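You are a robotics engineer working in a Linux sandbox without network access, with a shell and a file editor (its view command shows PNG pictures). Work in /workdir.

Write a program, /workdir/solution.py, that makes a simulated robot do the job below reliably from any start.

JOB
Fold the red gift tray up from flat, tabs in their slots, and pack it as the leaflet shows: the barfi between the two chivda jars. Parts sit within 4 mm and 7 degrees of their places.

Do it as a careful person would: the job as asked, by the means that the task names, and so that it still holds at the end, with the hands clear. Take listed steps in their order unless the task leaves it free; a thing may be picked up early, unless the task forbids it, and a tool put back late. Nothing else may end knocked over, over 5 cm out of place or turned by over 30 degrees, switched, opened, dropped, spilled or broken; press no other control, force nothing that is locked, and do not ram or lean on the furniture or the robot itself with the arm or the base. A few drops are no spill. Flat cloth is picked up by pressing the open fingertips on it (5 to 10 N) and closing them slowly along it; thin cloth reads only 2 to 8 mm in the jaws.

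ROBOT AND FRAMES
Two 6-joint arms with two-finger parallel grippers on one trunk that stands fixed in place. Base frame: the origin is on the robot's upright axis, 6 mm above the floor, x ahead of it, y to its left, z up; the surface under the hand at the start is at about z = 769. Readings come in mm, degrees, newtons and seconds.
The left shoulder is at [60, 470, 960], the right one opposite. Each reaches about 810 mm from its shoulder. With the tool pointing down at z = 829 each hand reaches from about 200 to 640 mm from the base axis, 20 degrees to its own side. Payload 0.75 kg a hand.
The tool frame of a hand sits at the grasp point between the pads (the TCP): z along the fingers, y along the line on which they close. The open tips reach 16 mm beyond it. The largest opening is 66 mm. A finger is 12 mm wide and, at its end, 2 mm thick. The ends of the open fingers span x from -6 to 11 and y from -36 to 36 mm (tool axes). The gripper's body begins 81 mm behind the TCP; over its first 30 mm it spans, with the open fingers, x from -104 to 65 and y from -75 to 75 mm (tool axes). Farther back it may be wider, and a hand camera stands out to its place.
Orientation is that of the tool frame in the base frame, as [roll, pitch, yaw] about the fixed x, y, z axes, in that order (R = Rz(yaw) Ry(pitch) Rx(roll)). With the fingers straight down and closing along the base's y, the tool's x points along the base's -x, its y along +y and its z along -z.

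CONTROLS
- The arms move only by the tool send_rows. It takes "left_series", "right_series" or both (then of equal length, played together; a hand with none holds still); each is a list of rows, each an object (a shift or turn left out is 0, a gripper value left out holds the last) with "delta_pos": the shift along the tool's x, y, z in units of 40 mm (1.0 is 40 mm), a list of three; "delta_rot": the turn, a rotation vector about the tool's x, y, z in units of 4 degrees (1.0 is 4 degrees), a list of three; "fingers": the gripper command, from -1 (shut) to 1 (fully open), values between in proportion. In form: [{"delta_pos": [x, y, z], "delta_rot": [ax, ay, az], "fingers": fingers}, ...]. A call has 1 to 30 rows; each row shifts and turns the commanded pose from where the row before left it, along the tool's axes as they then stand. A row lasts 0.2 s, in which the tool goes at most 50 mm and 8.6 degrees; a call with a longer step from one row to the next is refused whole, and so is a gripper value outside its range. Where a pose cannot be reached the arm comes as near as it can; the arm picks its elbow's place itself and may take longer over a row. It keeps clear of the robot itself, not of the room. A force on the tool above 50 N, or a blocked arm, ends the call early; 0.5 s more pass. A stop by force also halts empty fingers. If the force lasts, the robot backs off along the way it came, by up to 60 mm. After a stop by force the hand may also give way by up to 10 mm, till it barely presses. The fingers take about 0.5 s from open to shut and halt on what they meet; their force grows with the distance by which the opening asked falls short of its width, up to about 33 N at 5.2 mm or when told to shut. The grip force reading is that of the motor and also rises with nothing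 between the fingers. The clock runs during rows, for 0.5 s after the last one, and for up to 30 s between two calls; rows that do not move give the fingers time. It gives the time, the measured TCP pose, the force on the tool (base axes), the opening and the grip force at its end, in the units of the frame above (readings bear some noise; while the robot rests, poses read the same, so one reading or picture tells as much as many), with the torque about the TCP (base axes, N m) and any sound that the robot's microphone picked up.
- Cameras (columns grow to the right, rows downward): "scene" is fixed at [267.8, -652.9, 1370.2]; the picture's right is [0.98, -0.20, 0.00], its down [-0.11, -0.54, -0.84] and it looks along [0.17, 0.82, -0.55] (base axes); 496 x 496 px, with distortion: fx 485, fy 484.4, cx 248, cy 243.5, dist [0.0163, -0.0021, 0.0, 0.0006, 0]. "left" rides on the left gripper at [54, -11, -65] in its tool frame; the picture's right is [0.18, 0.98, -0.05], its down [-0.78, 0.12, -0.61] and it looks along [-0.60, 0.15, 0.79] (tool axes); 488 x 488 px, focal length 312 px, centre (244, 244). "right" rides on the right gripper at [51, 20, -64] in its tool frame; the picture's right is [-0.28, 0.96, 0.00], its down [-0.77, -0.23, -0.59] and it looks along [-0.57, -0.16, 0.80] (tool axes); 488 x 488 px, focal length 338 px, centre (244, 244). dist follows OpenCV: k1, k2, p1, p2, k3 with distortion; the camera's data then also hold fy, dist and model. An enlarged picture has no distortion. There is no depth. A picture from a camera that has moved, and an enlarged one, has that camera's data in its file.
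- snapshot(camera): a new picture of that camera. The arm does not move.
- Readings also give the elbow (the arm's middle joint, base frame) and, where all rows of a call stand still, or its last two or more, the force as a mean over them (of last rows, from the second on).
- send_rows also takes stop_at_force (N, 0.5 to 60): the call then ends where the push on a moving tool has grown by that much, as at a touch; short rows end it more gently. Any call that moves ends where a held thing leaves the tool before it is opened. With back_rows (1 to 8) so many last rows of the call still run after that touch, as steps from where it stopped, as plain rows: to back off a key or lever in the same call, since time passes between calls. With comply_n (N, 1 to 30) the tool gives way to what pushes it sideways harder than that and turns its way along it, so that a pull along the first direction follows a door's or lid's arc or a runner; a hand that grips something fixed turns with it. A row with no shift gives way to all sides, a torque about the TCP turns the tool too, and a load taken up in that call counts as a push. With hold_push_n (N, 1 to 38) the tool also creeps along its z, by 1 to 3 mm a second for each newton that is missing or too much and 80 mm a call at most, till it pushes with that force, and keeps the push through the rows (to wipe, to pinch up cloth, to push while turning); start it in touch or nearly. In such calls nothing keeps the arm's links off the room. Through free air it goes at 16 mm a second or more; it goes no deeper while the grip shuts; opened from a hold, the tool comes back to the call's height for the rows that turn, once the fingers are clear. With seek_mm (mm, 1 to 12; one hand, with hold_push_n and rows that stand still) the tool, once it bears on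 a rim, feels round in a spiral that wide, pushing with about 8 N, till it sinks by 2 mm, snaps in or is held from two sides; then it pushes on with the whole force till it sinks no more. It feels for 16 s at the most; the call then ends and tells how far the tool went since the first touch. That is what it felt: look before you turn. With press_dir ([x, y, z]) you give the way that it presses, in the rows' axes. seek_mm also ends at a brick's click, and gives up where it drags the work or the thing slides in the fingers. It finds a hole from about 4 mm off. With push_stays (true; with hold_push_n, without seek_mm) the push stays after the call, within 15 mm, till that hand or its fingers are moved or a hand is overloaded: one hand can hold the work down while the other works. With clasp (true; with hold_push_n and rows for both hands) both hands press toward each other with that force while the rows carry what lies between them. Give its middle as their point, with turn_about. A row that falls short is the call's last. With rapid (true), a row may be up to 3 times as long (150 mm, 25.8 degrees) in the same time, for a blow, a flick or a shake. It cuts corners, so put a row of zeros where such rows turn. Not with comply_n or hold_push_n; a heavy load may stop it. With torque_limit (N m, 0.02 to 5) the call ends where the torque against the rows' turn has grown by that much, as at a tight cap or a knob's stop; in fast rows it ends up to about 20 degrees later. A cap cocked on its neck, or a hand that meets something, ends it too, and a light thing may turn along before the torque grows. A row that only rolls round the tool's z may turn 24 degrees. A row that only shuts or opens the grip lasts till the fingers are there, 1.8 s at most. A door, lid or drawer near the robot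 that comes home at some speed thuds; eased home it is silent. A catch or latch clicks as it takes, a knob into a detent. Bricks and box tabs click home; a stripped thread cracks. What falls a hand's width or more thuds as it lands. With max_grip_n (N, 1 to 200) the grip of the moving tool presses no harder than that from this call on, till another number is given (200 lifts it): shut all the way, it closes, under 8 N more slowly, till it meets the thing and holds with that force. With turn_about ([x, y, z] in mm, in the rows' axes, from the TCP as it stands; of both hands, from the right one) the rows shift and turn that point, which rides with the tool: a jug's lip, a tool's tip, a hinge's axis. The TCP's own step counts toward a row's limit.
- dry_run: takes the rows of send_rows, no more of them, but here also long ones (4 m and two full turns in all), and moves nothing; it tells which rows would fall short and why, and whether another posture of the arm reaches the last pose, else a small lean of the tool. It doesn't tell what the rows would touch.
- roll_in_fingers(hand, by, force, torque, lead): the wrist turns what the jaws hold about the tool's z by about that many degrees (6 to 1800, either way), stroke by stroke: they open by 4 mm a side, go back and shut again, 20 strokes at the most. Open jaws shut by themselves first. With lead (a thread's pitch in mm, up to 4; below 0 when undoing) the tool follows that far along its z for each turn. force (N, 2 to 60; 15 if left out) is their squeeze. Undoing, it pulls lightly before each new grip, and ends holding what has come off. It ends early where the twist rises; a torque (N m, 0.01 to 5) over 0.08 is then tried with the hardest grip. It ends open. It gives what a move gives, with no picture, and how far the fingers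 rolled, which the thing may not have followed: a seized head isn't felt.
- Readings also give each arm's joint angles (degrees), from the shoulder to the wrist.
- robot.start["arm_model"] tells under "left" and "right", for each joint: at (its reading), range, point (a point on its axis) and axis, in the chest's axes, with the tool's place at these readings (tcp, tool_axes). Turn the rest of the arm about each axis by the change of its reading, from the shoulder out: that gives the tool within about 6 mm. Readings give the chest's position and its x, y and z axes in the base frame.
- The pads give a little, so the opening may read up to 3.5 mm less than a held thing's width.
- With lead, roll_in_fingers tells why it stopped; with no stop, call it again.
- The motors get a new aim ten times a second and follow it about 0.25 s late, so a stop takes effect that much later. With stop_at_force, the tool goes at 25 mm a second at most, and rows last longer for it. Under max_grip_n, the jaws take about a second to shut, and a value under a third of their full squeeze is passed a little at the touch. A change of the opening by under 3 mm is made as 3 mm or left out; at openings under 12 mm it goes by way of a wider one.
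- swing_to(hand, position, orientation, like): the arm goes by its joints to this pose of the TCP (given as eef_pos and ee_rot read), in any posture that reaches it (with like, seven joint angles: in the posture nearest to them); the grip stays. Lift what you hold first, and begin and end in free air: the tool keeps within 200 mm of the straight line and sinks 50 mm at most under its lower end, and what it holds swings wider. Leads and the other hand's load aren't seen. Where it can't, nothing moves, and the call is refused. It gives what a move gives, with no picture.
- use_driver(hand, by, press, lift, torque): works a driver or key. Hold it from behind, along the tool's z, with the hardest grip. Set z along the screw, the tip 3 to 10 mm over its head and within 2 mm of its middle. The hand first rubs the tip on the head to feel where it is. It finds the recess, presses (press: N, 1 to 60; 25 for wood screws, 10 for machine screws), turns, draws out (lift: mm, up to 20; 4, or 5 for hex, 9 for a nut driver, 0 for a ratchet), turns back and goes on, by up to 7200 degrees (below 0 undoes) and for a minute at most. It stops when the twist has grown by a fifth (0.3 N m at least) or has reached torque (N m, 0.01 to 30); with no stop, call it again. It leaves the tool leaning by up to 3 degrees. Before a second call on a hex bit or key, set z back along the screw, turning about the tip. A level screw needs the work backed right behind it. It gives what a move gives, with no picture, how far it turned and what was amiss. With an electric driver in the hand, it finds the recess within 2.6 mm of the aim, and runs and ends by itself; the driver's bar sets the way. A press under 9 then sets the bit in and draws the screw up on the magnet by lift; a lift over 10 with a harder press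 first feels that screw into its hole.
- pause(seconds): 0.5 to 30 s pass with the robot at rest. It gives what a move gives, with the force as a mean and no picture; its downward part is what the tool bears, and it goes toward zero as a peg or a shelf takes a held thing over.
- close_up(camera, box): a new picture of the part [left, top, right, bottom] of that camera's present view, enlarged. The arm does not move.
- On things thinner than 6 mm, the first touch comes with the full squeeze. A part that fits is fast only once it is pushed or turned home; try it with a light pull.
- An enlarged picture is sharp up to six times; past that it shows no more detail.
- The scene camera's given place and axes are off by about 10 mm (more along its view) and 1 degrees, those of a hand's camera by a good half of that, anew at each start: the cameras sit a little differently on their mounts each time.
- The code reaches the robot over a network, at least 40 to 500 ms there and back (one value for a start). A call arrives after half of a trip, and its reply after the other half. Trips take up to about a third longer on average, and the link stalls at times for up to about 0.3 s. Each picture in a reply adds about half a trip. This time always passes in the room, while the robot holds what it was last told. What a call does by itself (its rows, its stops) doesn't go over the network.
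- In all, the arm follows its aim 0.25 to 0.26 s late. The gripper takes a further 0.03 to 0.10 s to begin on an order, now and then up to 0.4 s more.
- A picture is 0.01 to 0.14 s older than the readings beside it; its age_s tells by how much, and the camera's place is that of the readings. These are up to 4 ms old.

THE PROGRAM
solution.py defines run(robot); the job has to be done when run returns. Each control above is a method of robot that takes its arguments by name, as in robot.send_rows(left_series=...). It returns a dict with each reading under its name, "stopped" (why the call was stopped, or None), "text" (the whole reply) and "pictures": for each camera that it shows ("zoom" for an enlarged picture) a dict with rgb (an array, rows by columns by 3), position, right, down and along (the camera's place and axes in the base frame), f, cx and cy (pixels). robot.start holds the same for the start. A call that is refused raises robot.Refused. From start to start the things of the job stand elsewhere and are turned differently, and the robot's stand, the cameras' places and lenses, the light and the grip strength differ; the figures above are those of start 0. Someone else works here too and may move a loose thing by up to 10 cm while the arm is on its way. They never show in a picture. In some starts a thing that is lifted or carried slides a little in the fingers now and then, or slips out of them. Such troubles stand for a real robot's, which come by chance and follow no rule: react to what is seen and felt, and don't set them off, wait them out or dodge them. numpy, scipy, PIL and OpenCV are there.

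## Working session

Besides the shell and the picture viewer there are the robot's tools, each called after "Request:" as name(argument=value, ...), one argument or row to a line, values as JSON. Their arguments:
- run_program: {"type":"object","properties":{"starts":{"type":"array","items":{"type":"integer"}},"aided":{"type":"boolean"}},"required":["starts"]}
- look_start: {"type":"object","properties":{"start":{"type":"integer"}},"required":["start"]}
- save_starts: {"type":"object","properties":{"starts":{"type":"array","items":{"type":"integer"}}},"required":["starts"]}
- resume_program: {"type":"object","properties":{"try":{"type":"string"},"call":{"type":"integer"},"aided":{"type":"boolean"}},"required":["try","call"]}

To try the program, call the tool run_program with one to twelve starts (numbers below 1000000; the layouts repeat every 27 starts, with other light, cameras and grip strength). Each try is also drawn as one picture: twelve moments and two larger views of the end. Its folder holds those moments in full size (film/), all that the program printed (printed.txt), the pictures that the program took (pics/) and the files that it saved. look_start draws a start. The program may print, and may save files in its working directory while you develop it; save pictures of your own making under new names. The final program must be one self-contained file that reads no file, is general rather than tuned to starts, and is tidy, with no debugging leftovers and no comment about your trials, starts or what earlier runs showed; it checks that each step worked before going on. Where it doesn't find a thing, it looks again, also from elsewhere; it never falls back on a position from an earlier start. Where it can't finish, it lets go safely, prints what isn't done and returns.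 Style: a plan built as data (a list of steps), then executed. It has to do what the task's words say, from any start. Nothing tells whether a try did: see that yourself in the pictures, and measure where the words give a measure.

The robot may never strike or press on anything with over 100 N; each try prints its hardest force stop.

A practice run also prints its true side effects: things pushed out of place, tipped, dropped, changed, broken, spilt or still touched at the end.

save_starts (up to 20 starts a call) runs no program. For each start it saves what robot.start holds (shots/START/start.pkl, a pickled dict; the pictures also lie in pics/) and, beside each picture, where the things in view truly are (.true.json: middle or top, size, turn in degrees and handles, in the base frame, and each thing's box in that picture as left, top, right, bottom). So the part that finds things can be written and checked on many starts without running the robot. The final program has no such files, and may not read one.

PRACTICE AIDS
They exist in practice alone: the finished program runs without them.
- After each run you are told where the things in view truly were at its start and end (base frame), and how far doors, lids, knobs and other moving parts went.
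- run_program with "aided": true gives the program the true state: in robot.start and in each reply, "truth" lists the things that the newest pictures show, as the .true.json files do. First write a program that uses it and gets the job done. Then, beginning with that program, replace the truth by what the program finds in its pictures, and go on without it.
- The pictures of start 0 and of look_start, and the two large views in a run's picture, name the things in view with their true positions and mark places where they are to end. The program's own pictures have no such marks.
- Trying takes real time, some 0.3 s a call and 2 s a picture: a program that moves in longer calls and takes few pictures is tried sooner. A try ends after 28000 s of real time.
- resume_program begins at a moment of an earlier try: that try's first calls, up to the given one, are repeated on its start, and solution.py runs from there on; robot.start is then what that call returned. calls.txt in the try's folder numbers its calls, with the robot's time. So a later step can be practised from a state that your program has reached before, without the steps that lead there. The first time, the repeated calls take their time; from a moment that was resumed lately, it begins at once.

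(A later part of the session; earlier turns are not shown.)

```bash
cd /workdir && cat old/b_arm1.py; ls old old/exp; cat old/exp/e18.py old/exp/e19.py
```

```text
GIVE=np.array([0.7,0.18,0.2,2.0,0.8,5.0])
def loads(ch,q):
    T,P,A=ch.forward(q)
    tq=np.zeros(6)
    for p,m,last in (((P[1]+P[2])/2,.8,2),((P[2]+P[4])/2,.95,3),(apply(T,[-15,0,-120]),.85,6)):
        tq[:last]+=m*9.81e-3*(np.cross(p-P,-Z)*A).sum(1)[:last]
    return tq, np.cross(A,T[:3,3]-P)/1000
class Arm:
    def __init__(s,g,h,off):
        s.g=g; s.h=h; s.ch=g.chain[h]; s.off=np.array(off,float); s.way=np.zeros(6); s.force=np.zeros(3); s.width=g.last[h+'_grip_width']
        s.k=np.array([[0,.08,.3,0],[.14,0,.25,.065],[.15,0,.55,0],[1.3,0,.25,0],[0,0,.3,0],[5,0,.45,0]])
        s.aim=s.now()
    def now(s): return s.ch.forward(s.g.q(s.h)+s.off)[0]
    def order(s,q,force):
        tq,J=loads(s.ch,q)
        lag=s.k[:,0]*tq+s.k[:,1]-s.way*(s.k[:,2]+s.k[:,3]*np.abs(tq))
        return s.ch.forward(q-s.off-lag+GIVE*(J@force))[0]
    def swing(s,T):
        q=s.ch.solve(T); s.way=np.sign(q-s.g.q(s.h)-s.off); s.force=np.zeros(3); s.g.swing(s.h,s.order(q,s.force)); s.aim=T
    def rows(s,path,step=25,rstep=6,wait=0):
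        rows=[]
        for wp in path:
            if isinstance(wp,np.ndarray): wp=(wp,)
            B=wp[0]; w=wp[1] if len(wp)>1 and wp[1] is not None else s.width; F=np.array(wp[2],float) if len(wp)>2 else np.zeros(3)
            A=s.aim; d,a=gap(A,B); n=max(1,math.ceil(max(d/step,a/rstep))); q0=s.ch.solve(A)
            for i in range(1,n+1):
                q=s.ch.solve(blend(A,B,i/n))
                if q is None or np.any(q<s.ch.range[:,0]) or np.any(q>s.ch.range[:,1]): print('UNREACH',q)
                s.way=np.clip(s.way+(q-q0)/0.15,-1,1); q0=q
                Q=s.order(q,s.force+(F-s.force)*i/n); P=s.g.cmd[s.h]; dd,aa=gap(P,Q); m=max(1,math.ceil(max(dd/48,aa/8.3))); L=P
                for k in range(1,m+1):
                    N=blend(P,Q,k/m); D=inv(L)@N; L=N
                    rows.append({'delta_pos':(D[:3,3]/40).tolist(),'delta_rot':(np.degrees(log_rot(D[:3,:3]))/4).tolist(),'fingers':float(np.clip((s.width+(w-s.width)*i/n)/33-1,-1,1))})
                s.g.cmd[s.h]=Q
            s.aim=B; s.force=F; s.width=w
        return rows+[{} for _ in range(wait)]
    def go(s,*path,step=25,rstep=6,wait=0,**kw):
        rows=s.rows(path,step,rstep,wait)
        for i in range(0,len(rows),30): r=s.g.call('send_rows',**{s.h+'_series':rows[i:i+30]},**kw)
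        return r
    def show(s,W,tag=''):
        N=inv(W)@s.now(); A=inv(W)@s.aim; w=s.g.last[s.h+'_grip_width']
        print(tag,'t%.0f'%s.g.last['time_s'],'tips',apply(N,[3,-w/2,16]).round(1),apply(N,[3,w/2,16]).round(1),'err',(N[:3,3]-A[:3,3]).round(1),'F',(W[:3,:3].T@s.g.last[s.h+'_force']).round(),'w',w,s.g.last[s.h+'_finger_force'],'|',s.g.angles())
def at_tip(R,tip,side=0,w=0): return pose(R,np.asarray(tip,float)-R@[3,side*w/2,16])
OFF11=[1.22,.27,-.17,-3.31,.47,-1.8]
W11=pose(turn(Z,-92.55),[405.8,152.6,751.7])@inv(pose(turn(Z,.17),[1.05,2.2,.45]))
def frame(g):
    t=g.truth['gift tray']; return pose(turn(Z,t['yaw']),[*t['centre'][:2],751.7])@inv(pose(turn(Z,.17),[1.05,2.2,.45]))
def cs(a): return np.array([math.cos(math.radians(a)),math.sin(math.radians(a))])
def span(a,b,d): return np.linspace(a,b,int(abs(b-a)/d)+2)[1:]
def leaning(ch,p,lean,roll=0):
    d=unit((np.asarray(p)-ch.shoulder)*[1,1,0]); z=d*cs(lean)[1]-Z*cs(lean)[0]
    return facing(z,np.cross(Z,d))@turn(Z,roll)
def ok(ch,T):
    q=ch.solve(T); return q is not None and np.all(q>ch.range[:,0]+1) and np.all(q<ch.range[:,1]-1)
def ratchet(g,L,C,length,lean,passes,rest=0,target=118,N=7,F=20,sg=None):
    if sg is None: sg=[s for s in (1,-1) if all(ok(L.ch,C@at_tip(turn(X,a)@facing(-Z,s*Y),[0,0,3],-s,60)) for a in (0,lean/2,lean))][0]
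    R0=facing(-Z,sg*Y)
    def P(al,w,F=0,z=3,wc=None,d=0): return (C@at_tip(turn(X,al)@R0,[0,d,z],-sg,w),w if wc is None else wc,[0,0,-F])
    d0=min(0,length*cs(rest)[0]+4-66)/2
    L.swing(P(-2,66,z=110,d=d0)[0])
    L.go(P(-2,66,z=15,d=d0),step=14,max_grip_n=N); L.go(P(-2,66,d=d0),P(-2,66,F,d=d0),step=3); L.show(C,'down')
    for k in range(passes):
        we=length*cs(rest+2)[0]-3
        L.go(P(-2,we,F,wc=we-8),step=2,wait=3); L.show(C,'shut'); w=g.last['left_grip_width']
        while rest>30 and w<we-5 and w>10:
            we=max(4,w-10); L.go(P(-2,we,F,wc=max(0,we-8)),step=2,wait=2); L.show(C,'more'); w=g.last['left_grip_width']
        rel=math.degrees(math.acos(min(1,(w+3)/length))) if rest>10 else rest+2
        al=min(lean,target-rel); wc=0
        if w<=10: L.go(P(-2,w,F,wc=0),wait=2,max_grip_n=22); L.show(C,'tight'); w=g.last['left_grip_width']
        L.go(*[P(a,w,F,wc=wc) for a in span(-2,al,4)]); L.show(C,'lean %d'%al)
        rest=0.6*(al+rel-14); L.width=g.last['left_grip_width']
        L.go(P(al,66,F),step=4,wait=1); L.go(*[P(a,66,F) for a in span(al,-2,6)]); L.show(C,'back')
        if al<lean: break
    L.go(P(-2,66,z=10),P(-2,66,z=110),step=15); L.show(C,'up')
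def ear(g,L,W,su,sv,r=38,end=135,F=25,N=8):
    S=np.array([su,sv]); H=np.array([104.9,69]); A=H+r*cs(-end)-1.5*cs(90-end)
    def P(sg,a,w,F=0,z=3,out=0,wc=None):
        e=np.r_[S*cs(a),0]; R=turn(np.cross(e,Z),3)@facing(-Z,sg*e)
        return (W@at_tip(R,[*(S*(A+[0,out])),z],-sg,w),w if wc is None else wc,[0,0,-F])
    sg=min((s for s in (1,-1) if all(ok(L.ch,P(s,a,40)[0]) for a in (45,0,-45))),key=lambda s:abs(L.ch.solve(P(s,15,40)[0])[5]))
    L.swing(P(sg,42,66,z=110,out=14)[0])
    L.go(P(sg,42,66,z=25,out=14),P(sg,42,66,z=8),step=12,max_grip_n=N); L.go(P(sg,42,66),P(sg,42,66,F),step=3); L.show(W,'down')
    for ph in (10,40,70,95,115,end-6):
        d=H+min(r,27+ph/4)*cs(-ph)+1.5*cs(90-ph)-A; a=math.degrees(math.atan2(d[1],d[0])); w=min(66,np.linalg.norm(d))
        L.go(P(sg,a,w,F,wc=w if ph<end-10 else 0),step=3,wait=1); L.show(W,'ph %d'%ph)
    g.pic('left')
    L.go(P(sg,a+10,40,F),P(sg,a+25,66,F),step=4); L.show(W,'open')
    L.go(P(sg,a+25,66,z=10),P(sg,a+25,66,z=110),step=15); L.show(W,'up')
def flap(h1,h2,h3,r,n=0):
    return np.array([108.3,1.5])+63*cs(h1)+7*cs(h1+h2)+r*cs(h1+h2+h3)+n*cs(h1+h2+h3-90)
def overbend(g,L,C,length,rest,end=160,F=28,sg=None):
    if sg is None: sg=min((s for s in (1,-1) if all(ok(L.ch,C@at_tip(turn(X,a)@facing(-Z,s*Y),[0,0,3],-s,60)) for a in (0,15,45))),key=lambda s:abs(L.ch.solve(C@at_tip(facing(-Z,s*Y),[0,0,3]))[5]))
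    R0=facing(-Z,sg*Y); a=67-length*cs(rest)[0]; r=.58*a
    def P(al,w,F=0,z=3,o=0): return (C@at_tip(turn(X,al)@R0,[0,o-a,z],-sg,w),w,[0,0,-F])
    def Q(th,k,F):
        B=r*cs(th)+1.5*cs(th-90)+[0,1.5]; d=B-[-a,3]; al=math.degrees(math.atan2(d[1],d[0]))*(1-k)-5*k; w=np.linalg.norm(d)*(1-k)+66*k
        return (C@at_tip(turn(X,al)@R0,[0,*B],sg,w),w,[0,0,-F])
    L.swing(P(0,66,z=110,o=18)[0])
    L.go(P(0,66,z=12,o=18),P(0,66,z=8),step=12,max_grip_n=25); L.go(P(0,66),P(0,66,F),step=3); L.show(C,'down')
    L.go(P(5,a+4,F),Q(135,0,F),step=2,rstep=3); L.show(C,135)
    for t0,t1 in ((135,148),(148,end)):
        L.go(*[Q(t,0,F) for t in span(t0,t1,3)]); L.show(C,t1)
    g.zoom(apply(C,[0,-30,20]),200)
    L.go(*[Q(t,0,F) for t in span(end,135,6)]); L.go(P(0,66,F),step=3); L.show(C,'back')
    L.go(P(0,66,z=8),P(0,66,z=12,o=15),P(0,66,z=110,o=15),step=15); L.show(C,'up')

def roll(g,L,W,h3=15):
    def P(tip,al=0,w=66,F=(0,0),side=1,wc=None):
        return (W@at_tip(turn(Y,al)@facing(-Z,-X),[-tip[0],0,tip[1]],side,w),w if wc is None else wc,W[:3,:3]@[-F[0],0,F[1]])
    L.swing(P((260,100),-30)[0])
    L.go(P((260,5),-30),P((226,5),-30),step=10,max_grip_n=30); L.show(W,'in'); t0=0
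    for t in (30,60,75,90):
        L.go(*[P(flap(a,.2*a,h3+.2*a,45,4),-30+a/3) for a in span(t0,t,4)]); t0=t; g.pic('scene'); L.show(W,t)
    p0=126+h3
    def T(a,r=45): return flap(92,(a-90)*.4,(a-90)*.6,r,1)
    for ps in (160,180,195):
        L.go(*[P(T(a),F=3*cs(a+90)) for a in span(p0,ps,5)]); p0=ps; L.show(W,ps)
    g.zoom(apply(W,[-80,0,40]),130); g.pic('scene'); F=4*cs(285)
    L.go(P(T(195),0,0,F),step=4); L.show(W,'shut')
    L.go(P(T(195),25,0,F),P(T(195),25,66,F,-1),step=4); L.show(W,'open')
    for ps in (215,230,245,260,270):
        L.go(*[P(T(a,42),max(0,25*(230-a)/35),min(66,max(112-T(a,42)[0],66-(a-215)*1.5)),5*cs(a+90)*[0,1],-1) for a in span(p0,ps,5)]); p0=ps; L.show(W,ps)
    L.go((L.aim,0),wait=5); L.show(W,'click')
    g.zoom(apply(W,[-80,0,40]),130); g.pic('scene')
    L.go((L.aim,40),wait=3); L.show(W,'open')
    L.go(pose(None,[0,0,120])@L.aim); L.show(W,'up'); g.zoom(apply(W,[-80,0,40]),130); g.pic('left')
def tuck(g,L,W,h):
    def P(tip,w=66,F=(0,0),wc=None):
        return (W@at_tip(facing(-Z,-X),[-tip[0],0,tip[1]],-1,w),w if wc is None else wc,W[:3,:3]@[-F[0],0,F[1]])
    h=np.array(h,float); h1=np.array([90,15,75.])
    L.swing(P(flap(*h,50,30))[0])
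    L.go(*[P(flap(*(h+(h1-h)*t),48,1)) for t in span(0,1,.1)],max_grip_n=200); L.show(W,'flat')
    def T(a,r=50): return flap(90,15+(a-180)*.5,75+(a-180)*.5,r,1)
    L.go(*[P(T(a),F=(0,-5)) for a in span(180,215,5)]); L.show(W,215)
    for k in range(5):
        w=g.last['left_grip_width']
        if k==0: L.go(P((T(220)[0],36),110-T(220)[0],F=(0,-8)),step=3); w=g.last['left_grip_width']; L.show(W,'near')
        z=max(14,67-math.sqrt(52**2-max(0,w-22)**2))
        L.go(P((110-w+10,z),w-10,F=(0,-8),wc=0),step=2,wait=8); L.show(W,'squeeze'); w=g.last['left_grip_width']
        if w<11: break
        L.go(P((110-w-2,z),w+4,F=(0,-5)),wait=2); L.show(W,'ease')
    print(g.last['text'][:300])
    g.zoom(apply(W,[-80,0,40]),130); g.pic('scene')
    L.go((L.aim,40),wait=3); L.show(W,'open')
    L.go(pose(None,[0,0,120])@L.aim); L.show(W,'up'); g.zoom(apply(W,[-80,0,40]),130); g.pic('left')
def roll2(g,L,W,h3=15):
    def P(tip,al=0,w=66,F=(0,0),wc=None):
        return (W@at_tip(turn(Y,al)@facing(-Z,-X),[-tip[0],0,tip[1]],-1,w),w if wc is None else wc,W[:3,:3]@[-F[0],0,F[1]])
    def AB(A,B,F=(0,0)):
        d=np.array(B,float)-A; return P(A,math.degrees(math.atan2(d[1],d[0])),min(66,np.linalg.norm(d)),F)
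    L.swing(P((260,100),-50,0)[0]); L.go((L.aim,0),wait=2,max_grip_n=200)
    L.go(P((255,12),-50,0),step=12); L.go(P((255,2),-50,0),P((232,2),-50,0,(0,-3)),step=3); L.show(W,'in')
    L.go(*[P(flap(0,0,a,52),-50,0) for a in span(0,45,3)]); L.show(W,'h3'); g.pic('scene')
    L.go(*[P(flap(a,11,33,52),-50,min(50,a*1.5)) for a in span(0,60,4)]); L.show(W,'h1 50')
    for h1,ps,zb in ((78,140,48),(84,160,48),(86,180,48),(87,200,45),(89,218,38)):
        A=flap(h1,(ps-h1)*.35,(ps-h1)*.65,52,1); B=np.array([108.3,1.5])+zb*cs(h1)+1.5*cs(h1-90)
        L.go(AB(A,B,(0,-3) if ps>175 else (0,0)),step=4,rstep=3); g.pic('scene'); L.show(W,(h1,ps))
    g.zoom(apply(W,[-80,0,40]),130); g.pic('scene')
    for k in range(6):
        w=g.last['left_grip_width']; z=max(16,apply(inv(W)@L.now(),[3,-w/2,16])[2]-10)
        L.go(P((110-max(9,w-12),z),0,max(9,w-12),(0,-5),0),step=2,wait=8); L.show(W,'squeeze'); w=g.last['left_grip_width']
        if w<10: break
        L.go(P((110-w-2,z),0,w+4,(0,-5)),wait=2); L.show(W,'ease')
    g.zoom(apply(W,[-80,0,40]),130); g.pic('scene')
    L.go((L.aim,40),wait=3); L.show(W,'open')
    L.go(pose(None,[0,0,120])@L.aim); L.show(W,'up'); g.zoom(apply(W,[-80,0,40]),130); g.pic('left')
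def sweep(g,L,W,sv,end=152):
    def P(u,v,z,F=(0,0)): return (W@at_tip(facing(-Z,turn(Z,sv*-20)@Y),[-u,sv*v,z]),0,W[:3,:3]@[-F[0],sv*F[1],0])
    def E(a): return P(*(np.array([104.9,69])+42*cs(-a)+9*cs(90-a)),43,1.5*cs(-90-a)*min(1,max(0,a/60)))
    L.swing(P(140,112,110)[0]); L.go((L.aim,0),wait=2)
    L.go(P(140,112,43),step=14); L.go(*[E(a) for a in span(-10,end,8)],step=8); g.pic('scene'); L.show(W,'ear')
    L.go(*[E(a) for a in span(end,85,12)]); L.go(pose(None,[0,0,50])@L.aim,P(70,110,93),P(70,110,48),step=14); L.show(W,'free')
    L.go(P(70,73,48,(0,-2)),step=6); L.show(W,'nudge'); L.go(P(70,100,48),P(70,100,110),step=14); g.pic('scene'); L.show(W,'up')
old:
b_arm0.py
b_arm1.py
c_vis0.py
exp
geo.py
lib.py
mkcmd.py
rect.py
t1.py
t2.py
t3.py
t4.py
t5.py

old/exp:
cmd23.py
e1.py
e10.py
e11.py
e12.py
e13.py
e14.py
e15.py
e16.py
e17.py
e18.py
e19.py
e2.py
e20.py
e3.py
e4.py
e5.py
e6.py
e7.py
e8.py
e9.py
CMD={'left': [[-0.986741, -0.161374, -0.017314, 390.50121], [-0.160585, 0.98621, -0.040031, 220.103622], [0.023536, -0.03672, -0.999048, 784.438869], [0.0, 0.0, 0.0, 1.0]], 'right': [[-0.500943, -0.810986, 0.302255, 394.2], [-0.707507, 0.58487, 0.396688, -20.2], [-0.498488, -0.015129, -0.866765, 777.0], [0.0, 0.0, 0.0, 1.0]]}
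def run(robot):
    g=Rig(robot); g.scene=g.pic('scene'); g.cmd={k:np.array(v) for k,v in CMD.items()}
    L=Arm(g,'left',OFF11); W=frame(g); L.width=0
    def P(tip,al=0,w=66,F=(0,0),wc=None):
        return (W@at_tip(turn(Y,al)@facing(-Z,-X),[-tip[0],0,tip[1]],-1,w),w if wc is None else wc,W[:3,:3]@[-F[0],0,F[1]])
    def S(t): g.pic('scene'); L.show(W,t)
    L.go(P((101,25),0,9,(0,0),0),wait=2,max_grip_n=12); S('soft')
    for z,F in ((22,10),(18,20),(14,25),(10,30)):
        L.go(P((101,z),0,9,(0,-F),0),step=1,wait=2); S('slide')
    z=apply(inv(W)@L.now(),[3,-4,16])[2]
    L.go(P((101,z),0,9,(0,-5),0),wait=2,max_grip_n=200); S('hard')
    for al in (5,10,15,20):
        L.go(P((101,z-al*.15),al,9,(0,-5),0),rstep=2,wait=2); S('tilt')
    g.zoom(apply(W,[-80,0,40]),130)
    g.save(); print(' '*2500)
CMD={'left': [[-0.987333, -0.149911, -0.051959, 389.295763], [-0.15859, 0.942228, 0.29505, 206.869702], [0.004726, 0.299553, -0.954068, 776.745754], [0.0, 0.0, 0.0, 1.0]], 'right': [[-0.500943, -0.810986, 0.302255, 394.2], [-0.707507, 0.58487, 0.396688, -20.2], [-0.498488, -0.015129, -0.866765, 777.0], [0.0, 0.0, 0.0, 1.0]]}
def run(robot):
    g=Rig(robot); g.scene=g.pic('scene'); g.cmd={k:np.array(v) for k,v in CMD.items()}
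    L=Arm(g,'left',OFF11); W=frame(g); L.width=0
    def P(tip,al=0,w=66,F=(0,0),wc=None,v=0):
        return (W@at_tip(turn(Y,al)@facing(-Z,-X),[-tip[0],v,tip[1]],-1,w),w if wc is None else wc,W[:3,:3]@[-F[0],0,F[1]])
    def S(t): g.pic('scene'); L.show(W,t)
    L.go(P((92,8),20,45),wait=2); S('open')
    L.go(P((85,15),0,40),wait=2); S('open')
    L.go(P((85,100),0,40),P((102,100),0,0),wait=2); S('up')
    W=frame(g)
    L.go(P((102,70),0,0),step=5); S('over')
    for F in (5,12,20,30,35):
        L.go(P((102,67),0,0,(0,-F)),wait=2); S('press')
    L.go(P((102,130),0,0)); S('up')
    g.zoom(apply(W,[-80,0,40]),130)
    g.save(); print(' '*2500)
```

```bash
cd /workdir && for i in 12 13 14 15 16 17; do echo "--- e$i"; cat old/exp/e$i.py; done; ls runs
```

```text
--- e12
def run(robot):
    g=Rig(robot); g.scene=g.pic('scene'); W=frame(g)
    L=Arm(g,'left',OFF11); R=Arm(g,'right',[0]*6)
    def P(tip,al=0,yaw=0,w=66,F=(0,0),wc=None):
        e=turn(Z,yaw)@-X
        return (W@at_tip(turn(Y,al)@facing(-Z,e),[-tip[0],0,tip[1]],1,w),w if wc is None else wc,W[:3,:3]@[-F[0],0,F[1]])
    print([L.ch.solve(P((60,60),0,y)[0])[5] for y in (0,90,180,-90)])
    L.swing(P((260,100),-30)[0])
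    p=apply(W,[85,0,3]); Q=leaning(R.ch,p,30)
    R.swing(at_tip(Q,p+[0,0,100])); R.go((at_tip(Q,p+[0,0,20]),60),step=12); R.go((at_tip(Q,p+[0,0,8]),60),(at_tip(Q,p+[0,0,8]),60,[0,0,-20]),step=4); R.show(W,'R')
    g.pic('scene')
    L.go(P((260,5),-30),P((226,5),-30),step=10); L.show(W,'in'); t0=0
    for t in (20,40,60,75,90):
        L.go(*[P(flap(a,.2*a,15+.2*a,45,6),-30+a/3) for a in span(t0,t,4)]); t0=t; L.show(W,t)
    g.zoom(apply(W,[-80,0,40]),130); p0=141; g.pic('scene')
    for ps in (160,180,200):
        L.go(*[P(flap(92,(a-90)*.4,(a-90)*.6,45,1),F=3*cs(a+90)) for a in span(p0,ps,5)]); p0=ps; L.show(W,ps)
    g.zoom(apply(W,[-80,0,40]),130); g.pic('left'); g.pic('scene')
    a=200; sg=1 if abs(L.ch.solve(P((60,60),0,90)[0])[5])<90 else -1
    L.go(*[P(flap(92,(a-90)*.4,(a-90)*.6,45,1),y/180*25,sg*y,F=3*cs(a+90)) for y in span(0,180,7)],rstep=8); L.show(W,'turned')
    for ps in (215,230,245):
        L.go(*[P(flap(92,(a-90)*.45,(a-90)*.55,48,1),25*(245-a)/45,180,F=5*cs(a+90)) for a in span(p0,ps,5)]); p0=ps; L.show(W,ps)
    g.zoom(apply(W,[-80,0,40]),130); g.pic('left'); g.pic('scene')
    g.save(); print(' '*2500)
--- e13
def run(robot):
    g=Rig(robot); g.scene=g.pic('scene')
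    L=Arm(g,'left',OFF11)
    for k in range(2):
        overbend(g,L,frame(g)@pose(turn(Z,180),[0,-69,0]),63,g.truth['front wall']['now']); g.pic('scene')
    for k in range(2):
        overbend(g,L,frame(g)@pose(None,[0,69,0]),63,g.truth['back wall']['now']); g.pic('scene')
    g.save(); print(' '*2500)
--- e14
def run(robot):
    g=Rig(robot); g.scene=g.pic('scene')
    L=Arm(g,'left',OFF11); R=Arm(g,'right',[0]*6)
    for k in range(2):
        overbend(g,L,frame(g)@pose(None,[0,69,0]),63,g.truth['back wall']['now']); g.pic('scene')
    ear(g,L,frame(g),-1,-1); g.pic('scene')
    ear(g,L,frame(g),-1,1); g.pic('scene')
    ratchet(g,L,frame(g)@pose(turn(Z,90),[-178.2,0,0]),61,45,1); g.pic('scene'); W=frame(g)
    p=apply(W,[130,0,3]); Q=leaning(R.ch,p,30)
    R.swing(at_tip(Q,p+[0,0,100])); R.go((at_tip(Q,p+[0,0,20]),60),step=12); R.go((at_tip(Q,p+[0,0,8]),60),(at_tip(Q,p+[0,0,8]),60,[0,0,-20]),step=4); R.show(W,'R')
    roll(g,L,W)
    g.save(); print(' '*2500)
--- e15
def run(robot):
    g=Rig(robot); g.scene=g.pic('scene')
    L=Arm(g,'left',OFF11); t=g.truth
    tuck(g,L,frame(g),[t['left '+k]['now'] for k in ('outer wall','wall top','inner wall')])
    g.save(); print(' '*2500)
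--- e16
def run(robot):
    g=Rig(robot); g.scene=g.pic('scene')
    L=Arm(g,'left',OFF11); t=g.truth
    roll2(g,L,frame(g))
    g.save(); print(' '*2500)
--- e17
def run(robot):
    g=Rig(robot); g.scene=g.pic('scene')
    L=Arm(g,'left',OFF11); t=g.truth
    sweep(g,L,frame(g),-1); sweep(g,L,frame(g),1)
    roll2(g,L,frame(g))
    g.save(); print(' '*2500)
002_start8
005_start11
006_start11
007_start11
008_start11
009_start11
010_start11
011_start11
012_start11
013_start11
014_start11
015_start11
016_start11
017_start11
018_start11
019_start11
020_start11
021_start11
022_start11
023_start11
024_start11
025_start11
026_start11
027_start11
028_start11
029_start0
029_start19
029_start23
029_start7
```

View /workdir/start0/pics/000_scene.png

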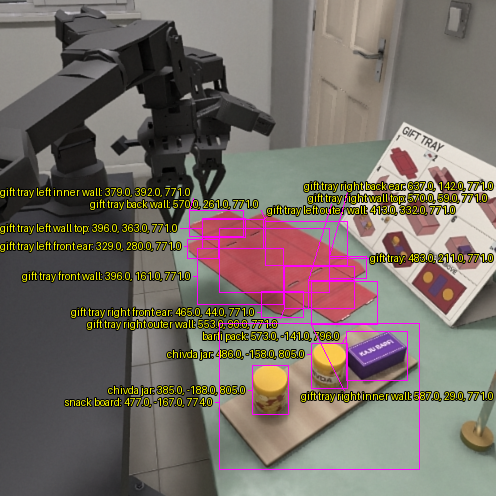

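```bash
cd /workdir && for i in 9 10 11; do echo "--- e$i"; cat old/exp/e$i.py; done; for r in 016 017 019; do echo "== $r"; sed 's/  */ /g' runs/${r}_start11/printed.txt | cut -c1-190 | head -48; done
```

```text
--- e9
def run(robot):
    g=Rig(robot); g.scene=robot.start['pictures']['scene']; W=W11
    L=Arm(g,'left',OFF11)
    g.swing('right',pose(facing(-Z,Y),[330,-350,1050])); g.pic('scene')
    ratchet(g,L,W@pose(None,[-20,69,0]),63,55,5); g.pic('scene')
    ratchet(g,L,frame(g)@pose(turn(Z,180),[-20,-69,0]),63,55,5); g.pic('scene')
    g.save(); print(' '*2500)
--- e10
def run(robot):
    g=Rig(robot); g.pic('scene')
    L=Arm(g,'left',OFF11)
    ratchet(g,L,frame(g)@pose(turn(Z,180),[-20,-69,0]),63,55,2,rest=50,target=125); g.pic('scene')
    ratchet(g,L,frame(g)@pose(None,[-20,69,0]),63,55,5,rest=6,target=135); g.pic('scene')
    g.save(); print(' '*2500)
--- e11
def run(robot):
    g=Rig(robot); g.pic('scene')
    L=Arm(g,'left',OFF11)
    ear(g,L,frame(g),-1,-1); g.pic('scene')
    ear(g,L,frame(g),-1,1); g.pic('scene')
    ratchet(g,L,frame(g)@pose(turn(Z,90),[-178.2,0,0]),61,45,1); g.pic('scene')
    g.save(); print(' '*2500)
== 016
down t199 tips [-91.4 -45.6 2.8] [-133.9 -95.4 5.9] err [ 0.4 2.3 -0.4] F [-2. -6. 18.] w 65.5 0.1 | [398 153 753] y-90 t0 bw=60 fw=70 lfe=1
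ph -20 t201 tips [-92.6 -46.4 3.3] [-136.6 -81.3 6.4] err [-1. 0.9 0.4] F [-4. -7. 19.] w 56.3 0.1 | [397 154 753] y-90 t0 bw=60 fw=82 lfe=11
ph 10 t202 tips [-93.5 -46.3 3.2] [-139.2 -64.2 6.2] err [-1.9 1.1 0.4] F [-5. -7. 18.] w 49.2 0.0 | [397 154 753] y-90 t0 bw=60 fw=90 lfe=26
ph 40 t204 tips [-94.7 -45.8 3. ] [-131. -49.4 5.2] err [-2.4 1.6 0.1] F [-5. -5. 19.] w 36.5 0.1 | [395 154 753] y-91 t0 bw=60 fw=87 lfe=54
ph 70 t205 tips [-95.1 -45. 3.4] [-118.6 -40.8 4.8] err [-2.9 2.5 0.4] F [-7. -6. 22.] w 23.9 0.0 | [393 153 753] y-92 t0 bw=60 fw=82 lfe=78
ph 95 t207 tips [-95.6 -44.4 3.4] [-108.8 -39. 4.1] err [-4.3 3.4 0.4] F [-7. -5. 23.] w 14.3 0.1 | [393 153 753] y-92 t0 bw=60 fw=78 lfe=93
ph 112 t209 tips [-95.6 -42.9 3.4] [-97.7 -41.7 3.5] err [-2.4 3.9 0.3] F [-7. -8. 21.] w 2.4 8.0 | [390 151 753] y-95 t0 bw=60 fw=77 lfe=111
open t211 tips [-86.9 -50.8 3.2] [-152.7 -46.1 6.3] err [ 4.8 -3.2 0. ] F [6. 2. 6.] w 66.0 1.4 | [394 146 753] y-89 t0 bw=60 fw=71 lfe=58
up t214 tips [-94. -45.5 111.2] [-159.6 -41.1 114.6] err [-2.1 1.9 1.1] F [ 1. 0. -5.] w 65.8 0.1 | [394 149 753] y-89 t0 bw=60 fw=71 lfe=58
down t220 tips [-94.1 46.9 2.5] [-136.2 97. 6.1] err [-2.1 -1. -0.4] F [-1. 3. 21.] w 65.5 0.0 | [390 145 753] y-88 t0 bw=60 fw=71 lfe=58 rfe=-1
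ph -20 t221 tips [-94.1 46.5 3.2] [-137.6 80.4 6. ] err [-2.3 -1.2 0.2] F [-1. 1. 7.] w 55.2 0.2 | [400 141 753] y-82 t0 bw=68 fw=71 lbe=10 lfe=58 rfe=-1
ph 10 t222 tips [-94.7 46.6 2.9] [-140.6 63.9 5.6] err [-3.2 -1. -0. ] F [1. 6. 8.] w 49.2 0.0 | [417 135 753] y-72 t0 bw=76 fw=71 lbe=14 lfe=58 rfe=-1
ph 40 t224 tips [-94.7 46. 3.3] [-131.9 48.9 5.2] err [-2.9 -1.6 0.3] F [1. 5. 8.] w 37.4 0.0 | [428 134 753] y-66 t0 bw=79 fw=71 lbe=34 lfe=58 rfe=-1
ph 70 t226 tips [-93.6 47.4 2.4] [-118.6 42.4 3.9] err [-2.2 -0.3 -0.5] F [-6. -8. 20.] w 25.6 0.0 | [442 132 753] y-60 t0 bw=78 fw=71 lbe=56 lfe=57 rfe=-1
ph 95 t227 tips [-93.7 47.1 2.4] [-105.1 42.2 3.2] err [-1.4 -0.3 -0.6] F [-4. -4. 19.] w 12.5 0.2 | [443 132 753] y-60 t0 bw=74 fw=71 lbe=81 lfe=57 rfe=-1
ph 112 t229 tips [-94.9 46.8 3.1] [-97.1 45.5 3.2] err [-1.7 -0. -0. ] F [-5. -7. 20.] w 2.6 21.9 | [433 130 753] y-65 t0 bw=73 fw=71 lbe=98 lfe=57 rfe=-1
open t232 tips [-89.3 46.9 2.6] [-154.8 42.1 5.6] err [ 2.6 -0.8 -0.6] F [6. 6. 6.] w 65.8 0.5 | [414 127 753] y-75 t0 bw=60 fw=71 lbe=51 lfe=57 rfe=-1
up t234 tips [-93.8 48.4 110.9] [-159.1 43.4 114.1] err [-1.8 0.6 0.8] F [ 1. 0. -6.] w 65.6 0.0 | [413 129 753] y-75 t0 bw=60 fw=71 lbe=51 lfe=57 rfe=-1
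down t239 tips [0.4 1.5 3. ] [ 0.4 66.6 0.6] err [ 0.5 1.6 -0.1] F [-3. 2. 21.] w 65.2 0.0 | [413 129 753] y-75 t0 bw=60 fw=71 lbe=51 lfe=57 rfe=-1
shut t241 tips [0.8 1.2 3.1] [ 0.6 60.6 1.5] err [0.7 1.9 0.3] F [-7. 9. 25.] w 59.4 8.6 | [414 129 753] y-74 t0 bw=60 fw=71 lbe=51 lfe=57 rfe=-1
lean 45 t244 tips [0.9 0.5 4. ] [ 0.4 42.4 44.5] err [0.8 0.7 0.4] F [-3. 9. 26.] w 58.3 5.2 | [416 129 753] y-74 t0 bw=60 fw=71 lbe=51 lfe=57 liw=45 rfe=-1
back t248 tips [0.6 0.9 3. ] [ 0.5 66.8 0.6] err [ 0.5 0.9 -0.1] F [ 5. -4. 8.] w 66.0 0.2 | [416 129 753] y-74 t0 bw=60 fw=71 lbe=51 lfe=57 liw=15 rfe=-1
up t250 tips [ 1.8 1.8 111.4] [ 1.2 67.7 109.1] err [1.4 1.8 1.4] F [ 0. 0. -5.] w 66.0 0.1 | [415 130 753] y-73 t0 bw=60 fw=71 lbe=51 lfe=57 liw=15 rfe=-1
 
== 017
[np.float64(58.81082791602899), np.float64(143.21559680528247), np.float64(-125.26171632744348), np.float64(-29.12406316774365)]
R t258 tips [107.6 16.2 11.7] [ 61.5 -20.4 11. ] err [-0.6 -2.1 0.4] F [-1. -0. 17.] w 58.8 0.1 | [415 130 753] y-73 t0 bw=60 fw=71 lbe=51 lfe=57 liw=15 rfe=-1
in t262 tips [-170.9 2.9 36.8] [-228.3 2.6 4.1] err [-2.1 2.6 -1. ] F [-6. -4. 3.] w 66.0 0.1 | [415 130 753] y-73 t0 bw=60 fw=71 lbe=51 lfe=57 liw=16 rfe=-1
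20 t264 tips [-150.1 1.7 78. ] [-210.7 1.8 51.8] err [ 0.2 1.8 -0.4] F [-2. 1. -7.] w 66.0 0.1 | [415 130 755] y-73 t1 bw=60 fw=71 lbe=51 lfe=57 liw=28 rfe=-1
40 t266 tips [-120.4 1.3 104.9] [-183.8 0.9 86.3] err [-2.1 1.2 -1.6] F [-6. -5. -0.] w 66.0 0.0 | [415 130 755] y-73 t1 bw=60 fw=70 lbe=51 lfe=57 liw=31 rfe=-1
60 t268 tips [-78. 1. 118.5] [-143. 0.7 107.4] err [-2.1 0.9 -0.9] F [-9. -5. 1.] w 66.0 0.1 | [415 130 754] y-73 t0 bw=54 fw=63 lbe=66 lfe=57 liw=33 rfe=-1
75 t269 tips [-43.3 0.4 116.2] [-109.1 0.4 110.9] err [-1.7 0.4 -0.7] F [-9. -5. 1.] w 66.0 0.0 | [415 130 753] y-73 t0 bw=54 fw=63 lbe=78 lfe=57 liw=35 rfe=-1
90 t270 tips [-11.8 1.5 104.6] [-77.8 1.1 104.7] err [-2.8 1.2 0.5] F [-9. -6. 1.] w 66.0 0.2 | [415 130 753] y-73 t0 bw=54 fw=63 lbe=93 lfe=57 liw=37 rfe=-1
160 t273 tips [10. 0.6 90.5] [-55.9 0.8 89.6] err [3.9 0.5 4.7] F [-6. -4. 7.] w 66.0 0.1 | [415 130 753] y-73 t0 bw=57 fw=64 lbe=108 lfe=107 liw=49 low=97 lwt=11 rfe=-1
180 t274 tips [17.1 3. 86.2] [-48.9 2.9 84.1] err [ 7.3 2.6 15.8] F [-7. -3. 19.] w 66.0 0.1 | [416 129 753] y-74 t0 bw=58 fw=65 lbe=116 lfe=118 liw=52 low=100 lwt=10 rfe=-1
200 t276 tips [21. 4.5 84.5] [-44.8 4.6 80.6] err [13.1 4. 29.2] F [-7. -5. 32.] w 66.0 0.0 | [418 128 753] y-74 t0 bw=59 fw=64 lbe=120 lfe=122 liw=53 low=102 lwt=11 rfe=-1
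STOPPED stopped in row 17 (left hand): the arm was blocked (hand on the other arm); the commanded pose is now the measured one
EXTRA {'stops so far': 1, 'stopped in row 17 (left hand)': 'the arm was blocked (hand on the other arm); the commanded pose is now the measured one'}
turned t281 tips [-66.3 -13.4 83.7] [-67.1 52.4 88.8] err [20.9 21.4 19.6] F [-3. -0. 3.] w 66.0 0.1 | [418 154 753] y-93 t0 bw=58 fw=62 lbe=107 lfe=105 liw=58 low=95 lwt=8
EXTRA {'stops so far': 1}
215 t282 tips [-61.2 -1.7 76.8] [-64.9 62.2 92.9] err [30.1 29.7 35.1] F [ 4. 5. 11.] w 66.0 0.1 | [425 154 753] y-96 t0 bw=58 fw=62 lbe=103 lfe=102 liw=55 low=93 lwt=8
EXTRA {'stops so far': 1}
230 t284 tips [-57.5 9.5 72.5] [-64.4 69.8 98.4] err [43.2 36.9 49.2] F [ 3. 10. 23.] w 66.0 0.1 | [426 154 753] y-96 t0 bw=58 fw=62 lbe=99 lfe=98 liw=52 low=92 lwt=7
EXTRA {'stops so far': 1}
245 t285 tips [-54. 21.2 71.4] [-65. 76.1 106.3] err [57.5 43.8 63.6] F [-3. 11. 39.] w 66.0 0.1 | [426 153 753] y-96 t0 bw=58 fw=62 lbe=95 lfe=94 liw=46 low=91 lwt=6
 
== 019
down t198 tips [ 1.5 21.4 2.6] [ 1.7 -44.4 2.9] err [ 1.5 -0.3 -0.3] F [-3. -3. 26.] w 65.8 0.1 | [396 155 753] y-89 t0 bw=60 fw=70 lfe=-1
135 t203 tips [ 0.9 -21.4 22.7] [ 0.5 -45.1 3.3] err [ 0.3 -0.6 -0.2] F [ 6. 13. 30.] w 30.7 0.1 | [396 154 753] y-89 t0 bw=60 fw=135 lfe=-4
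150 t205 tips [ 0.8 -24.4 19.4] [ 0.2 -45.2 3.9] err [0.1 0.3 1.4] F [-2. -0. 22.] w 26.0 7.6 | [397 154 753] y-89 t0 bw=60 fw=143 lfe=-17
160 t206 tips [ 0.6 -25.6 17.7] [ 0.3 -45. 6.1] err [0.1 0.9 3.9] F [-1. -1. 25.] w 22.6 8.7 | [397 154 753] y-89 t0 bw=60 fw=147 lfe=-22
170 t208 tips [ 0.5 -25.8 18.3] [ 0.2 -44.1 11.9] err [0.2 1.9 9.5] F [-1. -2. 31.] w 19.4 17.1 | [397 154 753] y-89 t0 bw=60 fw=146 lfe=-25
back t213 tips [ 2. 17.9 2.5] [ 2.3 -48.1 2.9] err [ 2.2 -3.9 -0.3] F [-5. -7. 11.] w 66.0 0.5 | [391 157 753] y-89 t0 bw=59 fw=85 lfe=-9 rfe=-9
up t215 tips [ -1.1 20.8 111.1] [ -0.4 -45. 111.4] err [-0.7 -0.9 1.3] F [ 1. -1. -5.] w 65.8 0.1 | [388 159 753] y-89 t0 bw=59 fw=85 lfe=-9 rfe=-9
down t220 tips [1.4 5.3 2.6] [ 1.3 -60.1 2.8] err [ 1.4 -0.4 -0.3] F [-1. 0. 28.] w 65.4 0.0 | [390 159 753] y-89 t0 bw=59 fw=85 lfe=-9 rfe=-9
135 t224 tips [ 1.2 -30. 30.4] [ 0.6 -62.3 3.6] err [ 0.5 -1.9 0.1] F [ 7. 12. 29.] w 41.9 0.1 | [392 158 753] y-89 t0 bw=57 fw=134 lfe=-9 rfe=-9
150 t226 tips [ 1.2 -36.4 23. ] [ 0.6 -62.8 3.4] err [ 0.6 -1.9 0.4] F [-5. -5. 19.] w 32.8 5.0 | [392 158 753] y-89 t0 bw=55 fw=147 lfe=-27 rfe=-27
160 t228 tips [ 0.8 -37.6 21.9] [ 0.4 -62. 7.5] err [ 0.3 -0.5 4.9] F [-1. -1. 24.] w 28.3 7.8 | [392 158 753] y-89 t0 bw=55 fw=149 lfe=-30 rfe=-30
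170 t229 tips [ 1.1 -38.1 20.6] [ 0.7 -60.8 12.9] err [ 0.9 0.7 10.3] F [ 0. -2. 29.] w 23.9 6.9 | [392 158 753] y-89 t0 bw=55 fw=151 lfe=-36 rfe=-36
back t234 tips [1.2 2.9 2.9] [ 1.2 -63.1 3.3] err [ 1.3 -3.1 0.1] F [-6. -7. 12.] w 66.0 0.0 | [391 159 753] y-89 t0 bw=55 fw=89 lfe=-20 rfe=-20
up t237 tips [ 0.3 5.4 110.8] [ 0.8 -60.6 111.2] err [ 0.6 -0.6 1. ] F [ 1. -0. -5.] w 66.0 0.1 | [387 162 753] y-89 t0 bw=55 fw=89 lfe=-20 rfe=-20
down t242 tips [ -0.9 -28.2 3. ] [-1.3 37.8 2.7] err [-1.2 0.9 -0.2] F [ 5. 6. 27.] w 66.0 0.1 | [370 160 753] y-88 t0 bw=47 fw=88 lfe=-20 rfe=-20
135 t247 tips [ -2.5 -28.2 4.1] [ -3.4 -13.1 16.3] err [-3. 0.6 0.7] F [ 0. 2. 28.] w 19.4 0.1 | [370 161 753] y-88 t0 bw=114 fw=88 lfe=-20 rfe=-20
150 t249 tips [ -2.5 -28.2 3.9] [ -3.1 -15.3 13.4] err [-2.8 1.2 1. ] F [-3. -1. 18.] w 16.1 0.1 | [370 161 753] y-88 t0 bw=115 fw=88 lfe=-20 rfe=-20
160 t251 tips [ -2.9 -28.3 3.1] [ -3.4 -17.6 9.3] err [-3.1 0.9 0.1] F [-5. -4. 16.] w 12.4 0.2 | [370 161 753] y-88 t0 bw=113 fw=88 lfe=-20 rfe=-20
170 t252 tips [ -2.4 -28.1 3.2] [ -2.6 -17.2 6.9] err [-2.4 1.6 0.4] F [-5. -5. 25.] w 11.5 3.6 | [370 161 753] y-88 t0 bw=105 fw=88 lfe=-20 rfe=-20
back t258 tips [ -2.5 -30. 2.9] [-2.8 36. 1.9] err [-2.8 -0.7 -0.6] F [-4. -6. 24.] w 66.0 0.0 | [367 161 753] y-88 t0 bw=65 fw=88 lfe=-20 rfe=-20
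up t260 tips [ -2.4 -26.2 109.5] [ -2.5 39.8 109.5] err [-2.5 2.8 -0.5] F [ 1. 1. -5.] w 66.0 0.2 | [367 162 753] y-88 t0 bw=65 fw=88 lfe=-20 rfe=-20
down t265 tips [ -0.8 -39.3 2.8] [-0.9 26.5 2.8] err [-0.8 -0.9 -0.2] F [ 2. 3. 25.] w 65.8 0.1 | [345 161 753] y-88 t0 bw=51 fw=88 lfe=-20 rfe=-20
135 t270 tips [ -0.9 -38. 3.7] [ -2.2 -16.7 21.4] err [-1.5 0.9 0.8] F [-1. 2. 31.] w 27.7 0.1 | [346 161 753] y-88 t0 bw=112 fw=88 lfe=-20 rfe=-20
150 t272 tips [ -1.8 -37.3 3.7] [ -2.5 -21.5 15.6] err [-2.2 1.1 0.4] F [-4. -2. 18.] w 19.8 0.1 | [346 161 753] y-88 t0 bw=117 fw=86 lfe=-20 rfe=-20
160 t274 tips [ -1.4 -37.6 3.5] [ -2. -23.2 12.1] err [-1.8 1.1 0.6] F [-3. -2. 17.] w 16.7 0.0 | [346 161 753] y-88 t0 bw=114 fw=86 lfe=-20 rfe=-20
170 t275 tips [ -1.8 -36.6 2.9] [ -2.1 -22.1 7.9] err [-1.9 2.8 0.2] F [-4. -2. 24.] w 15.4 4.8 | [346 161 753] y-88 t0 bw=109 fw=86 lfe=-20 rfe=-20
back t281 tips [ -1. -39.2 3. ] [-1.5 26.8 2.6] err [-1.3 -0.6 -0.2] F [-6. -7. 27.] w 66.0 0.5 | [342 161 753] y-87 t0 bw=67 fw=86 lfe=-20 rfe=-20
up t283 tips [ -0.4 -37.7 109.5] [ -0.6 28.1 109.3] err [-0.6 0.7 -0.6] F [ 1. -1. -5.] w 65.8 0.1 | [342 162 753] y-87 t0 bw=67 fw=86 lfe=-20 rfe=-20
 
```

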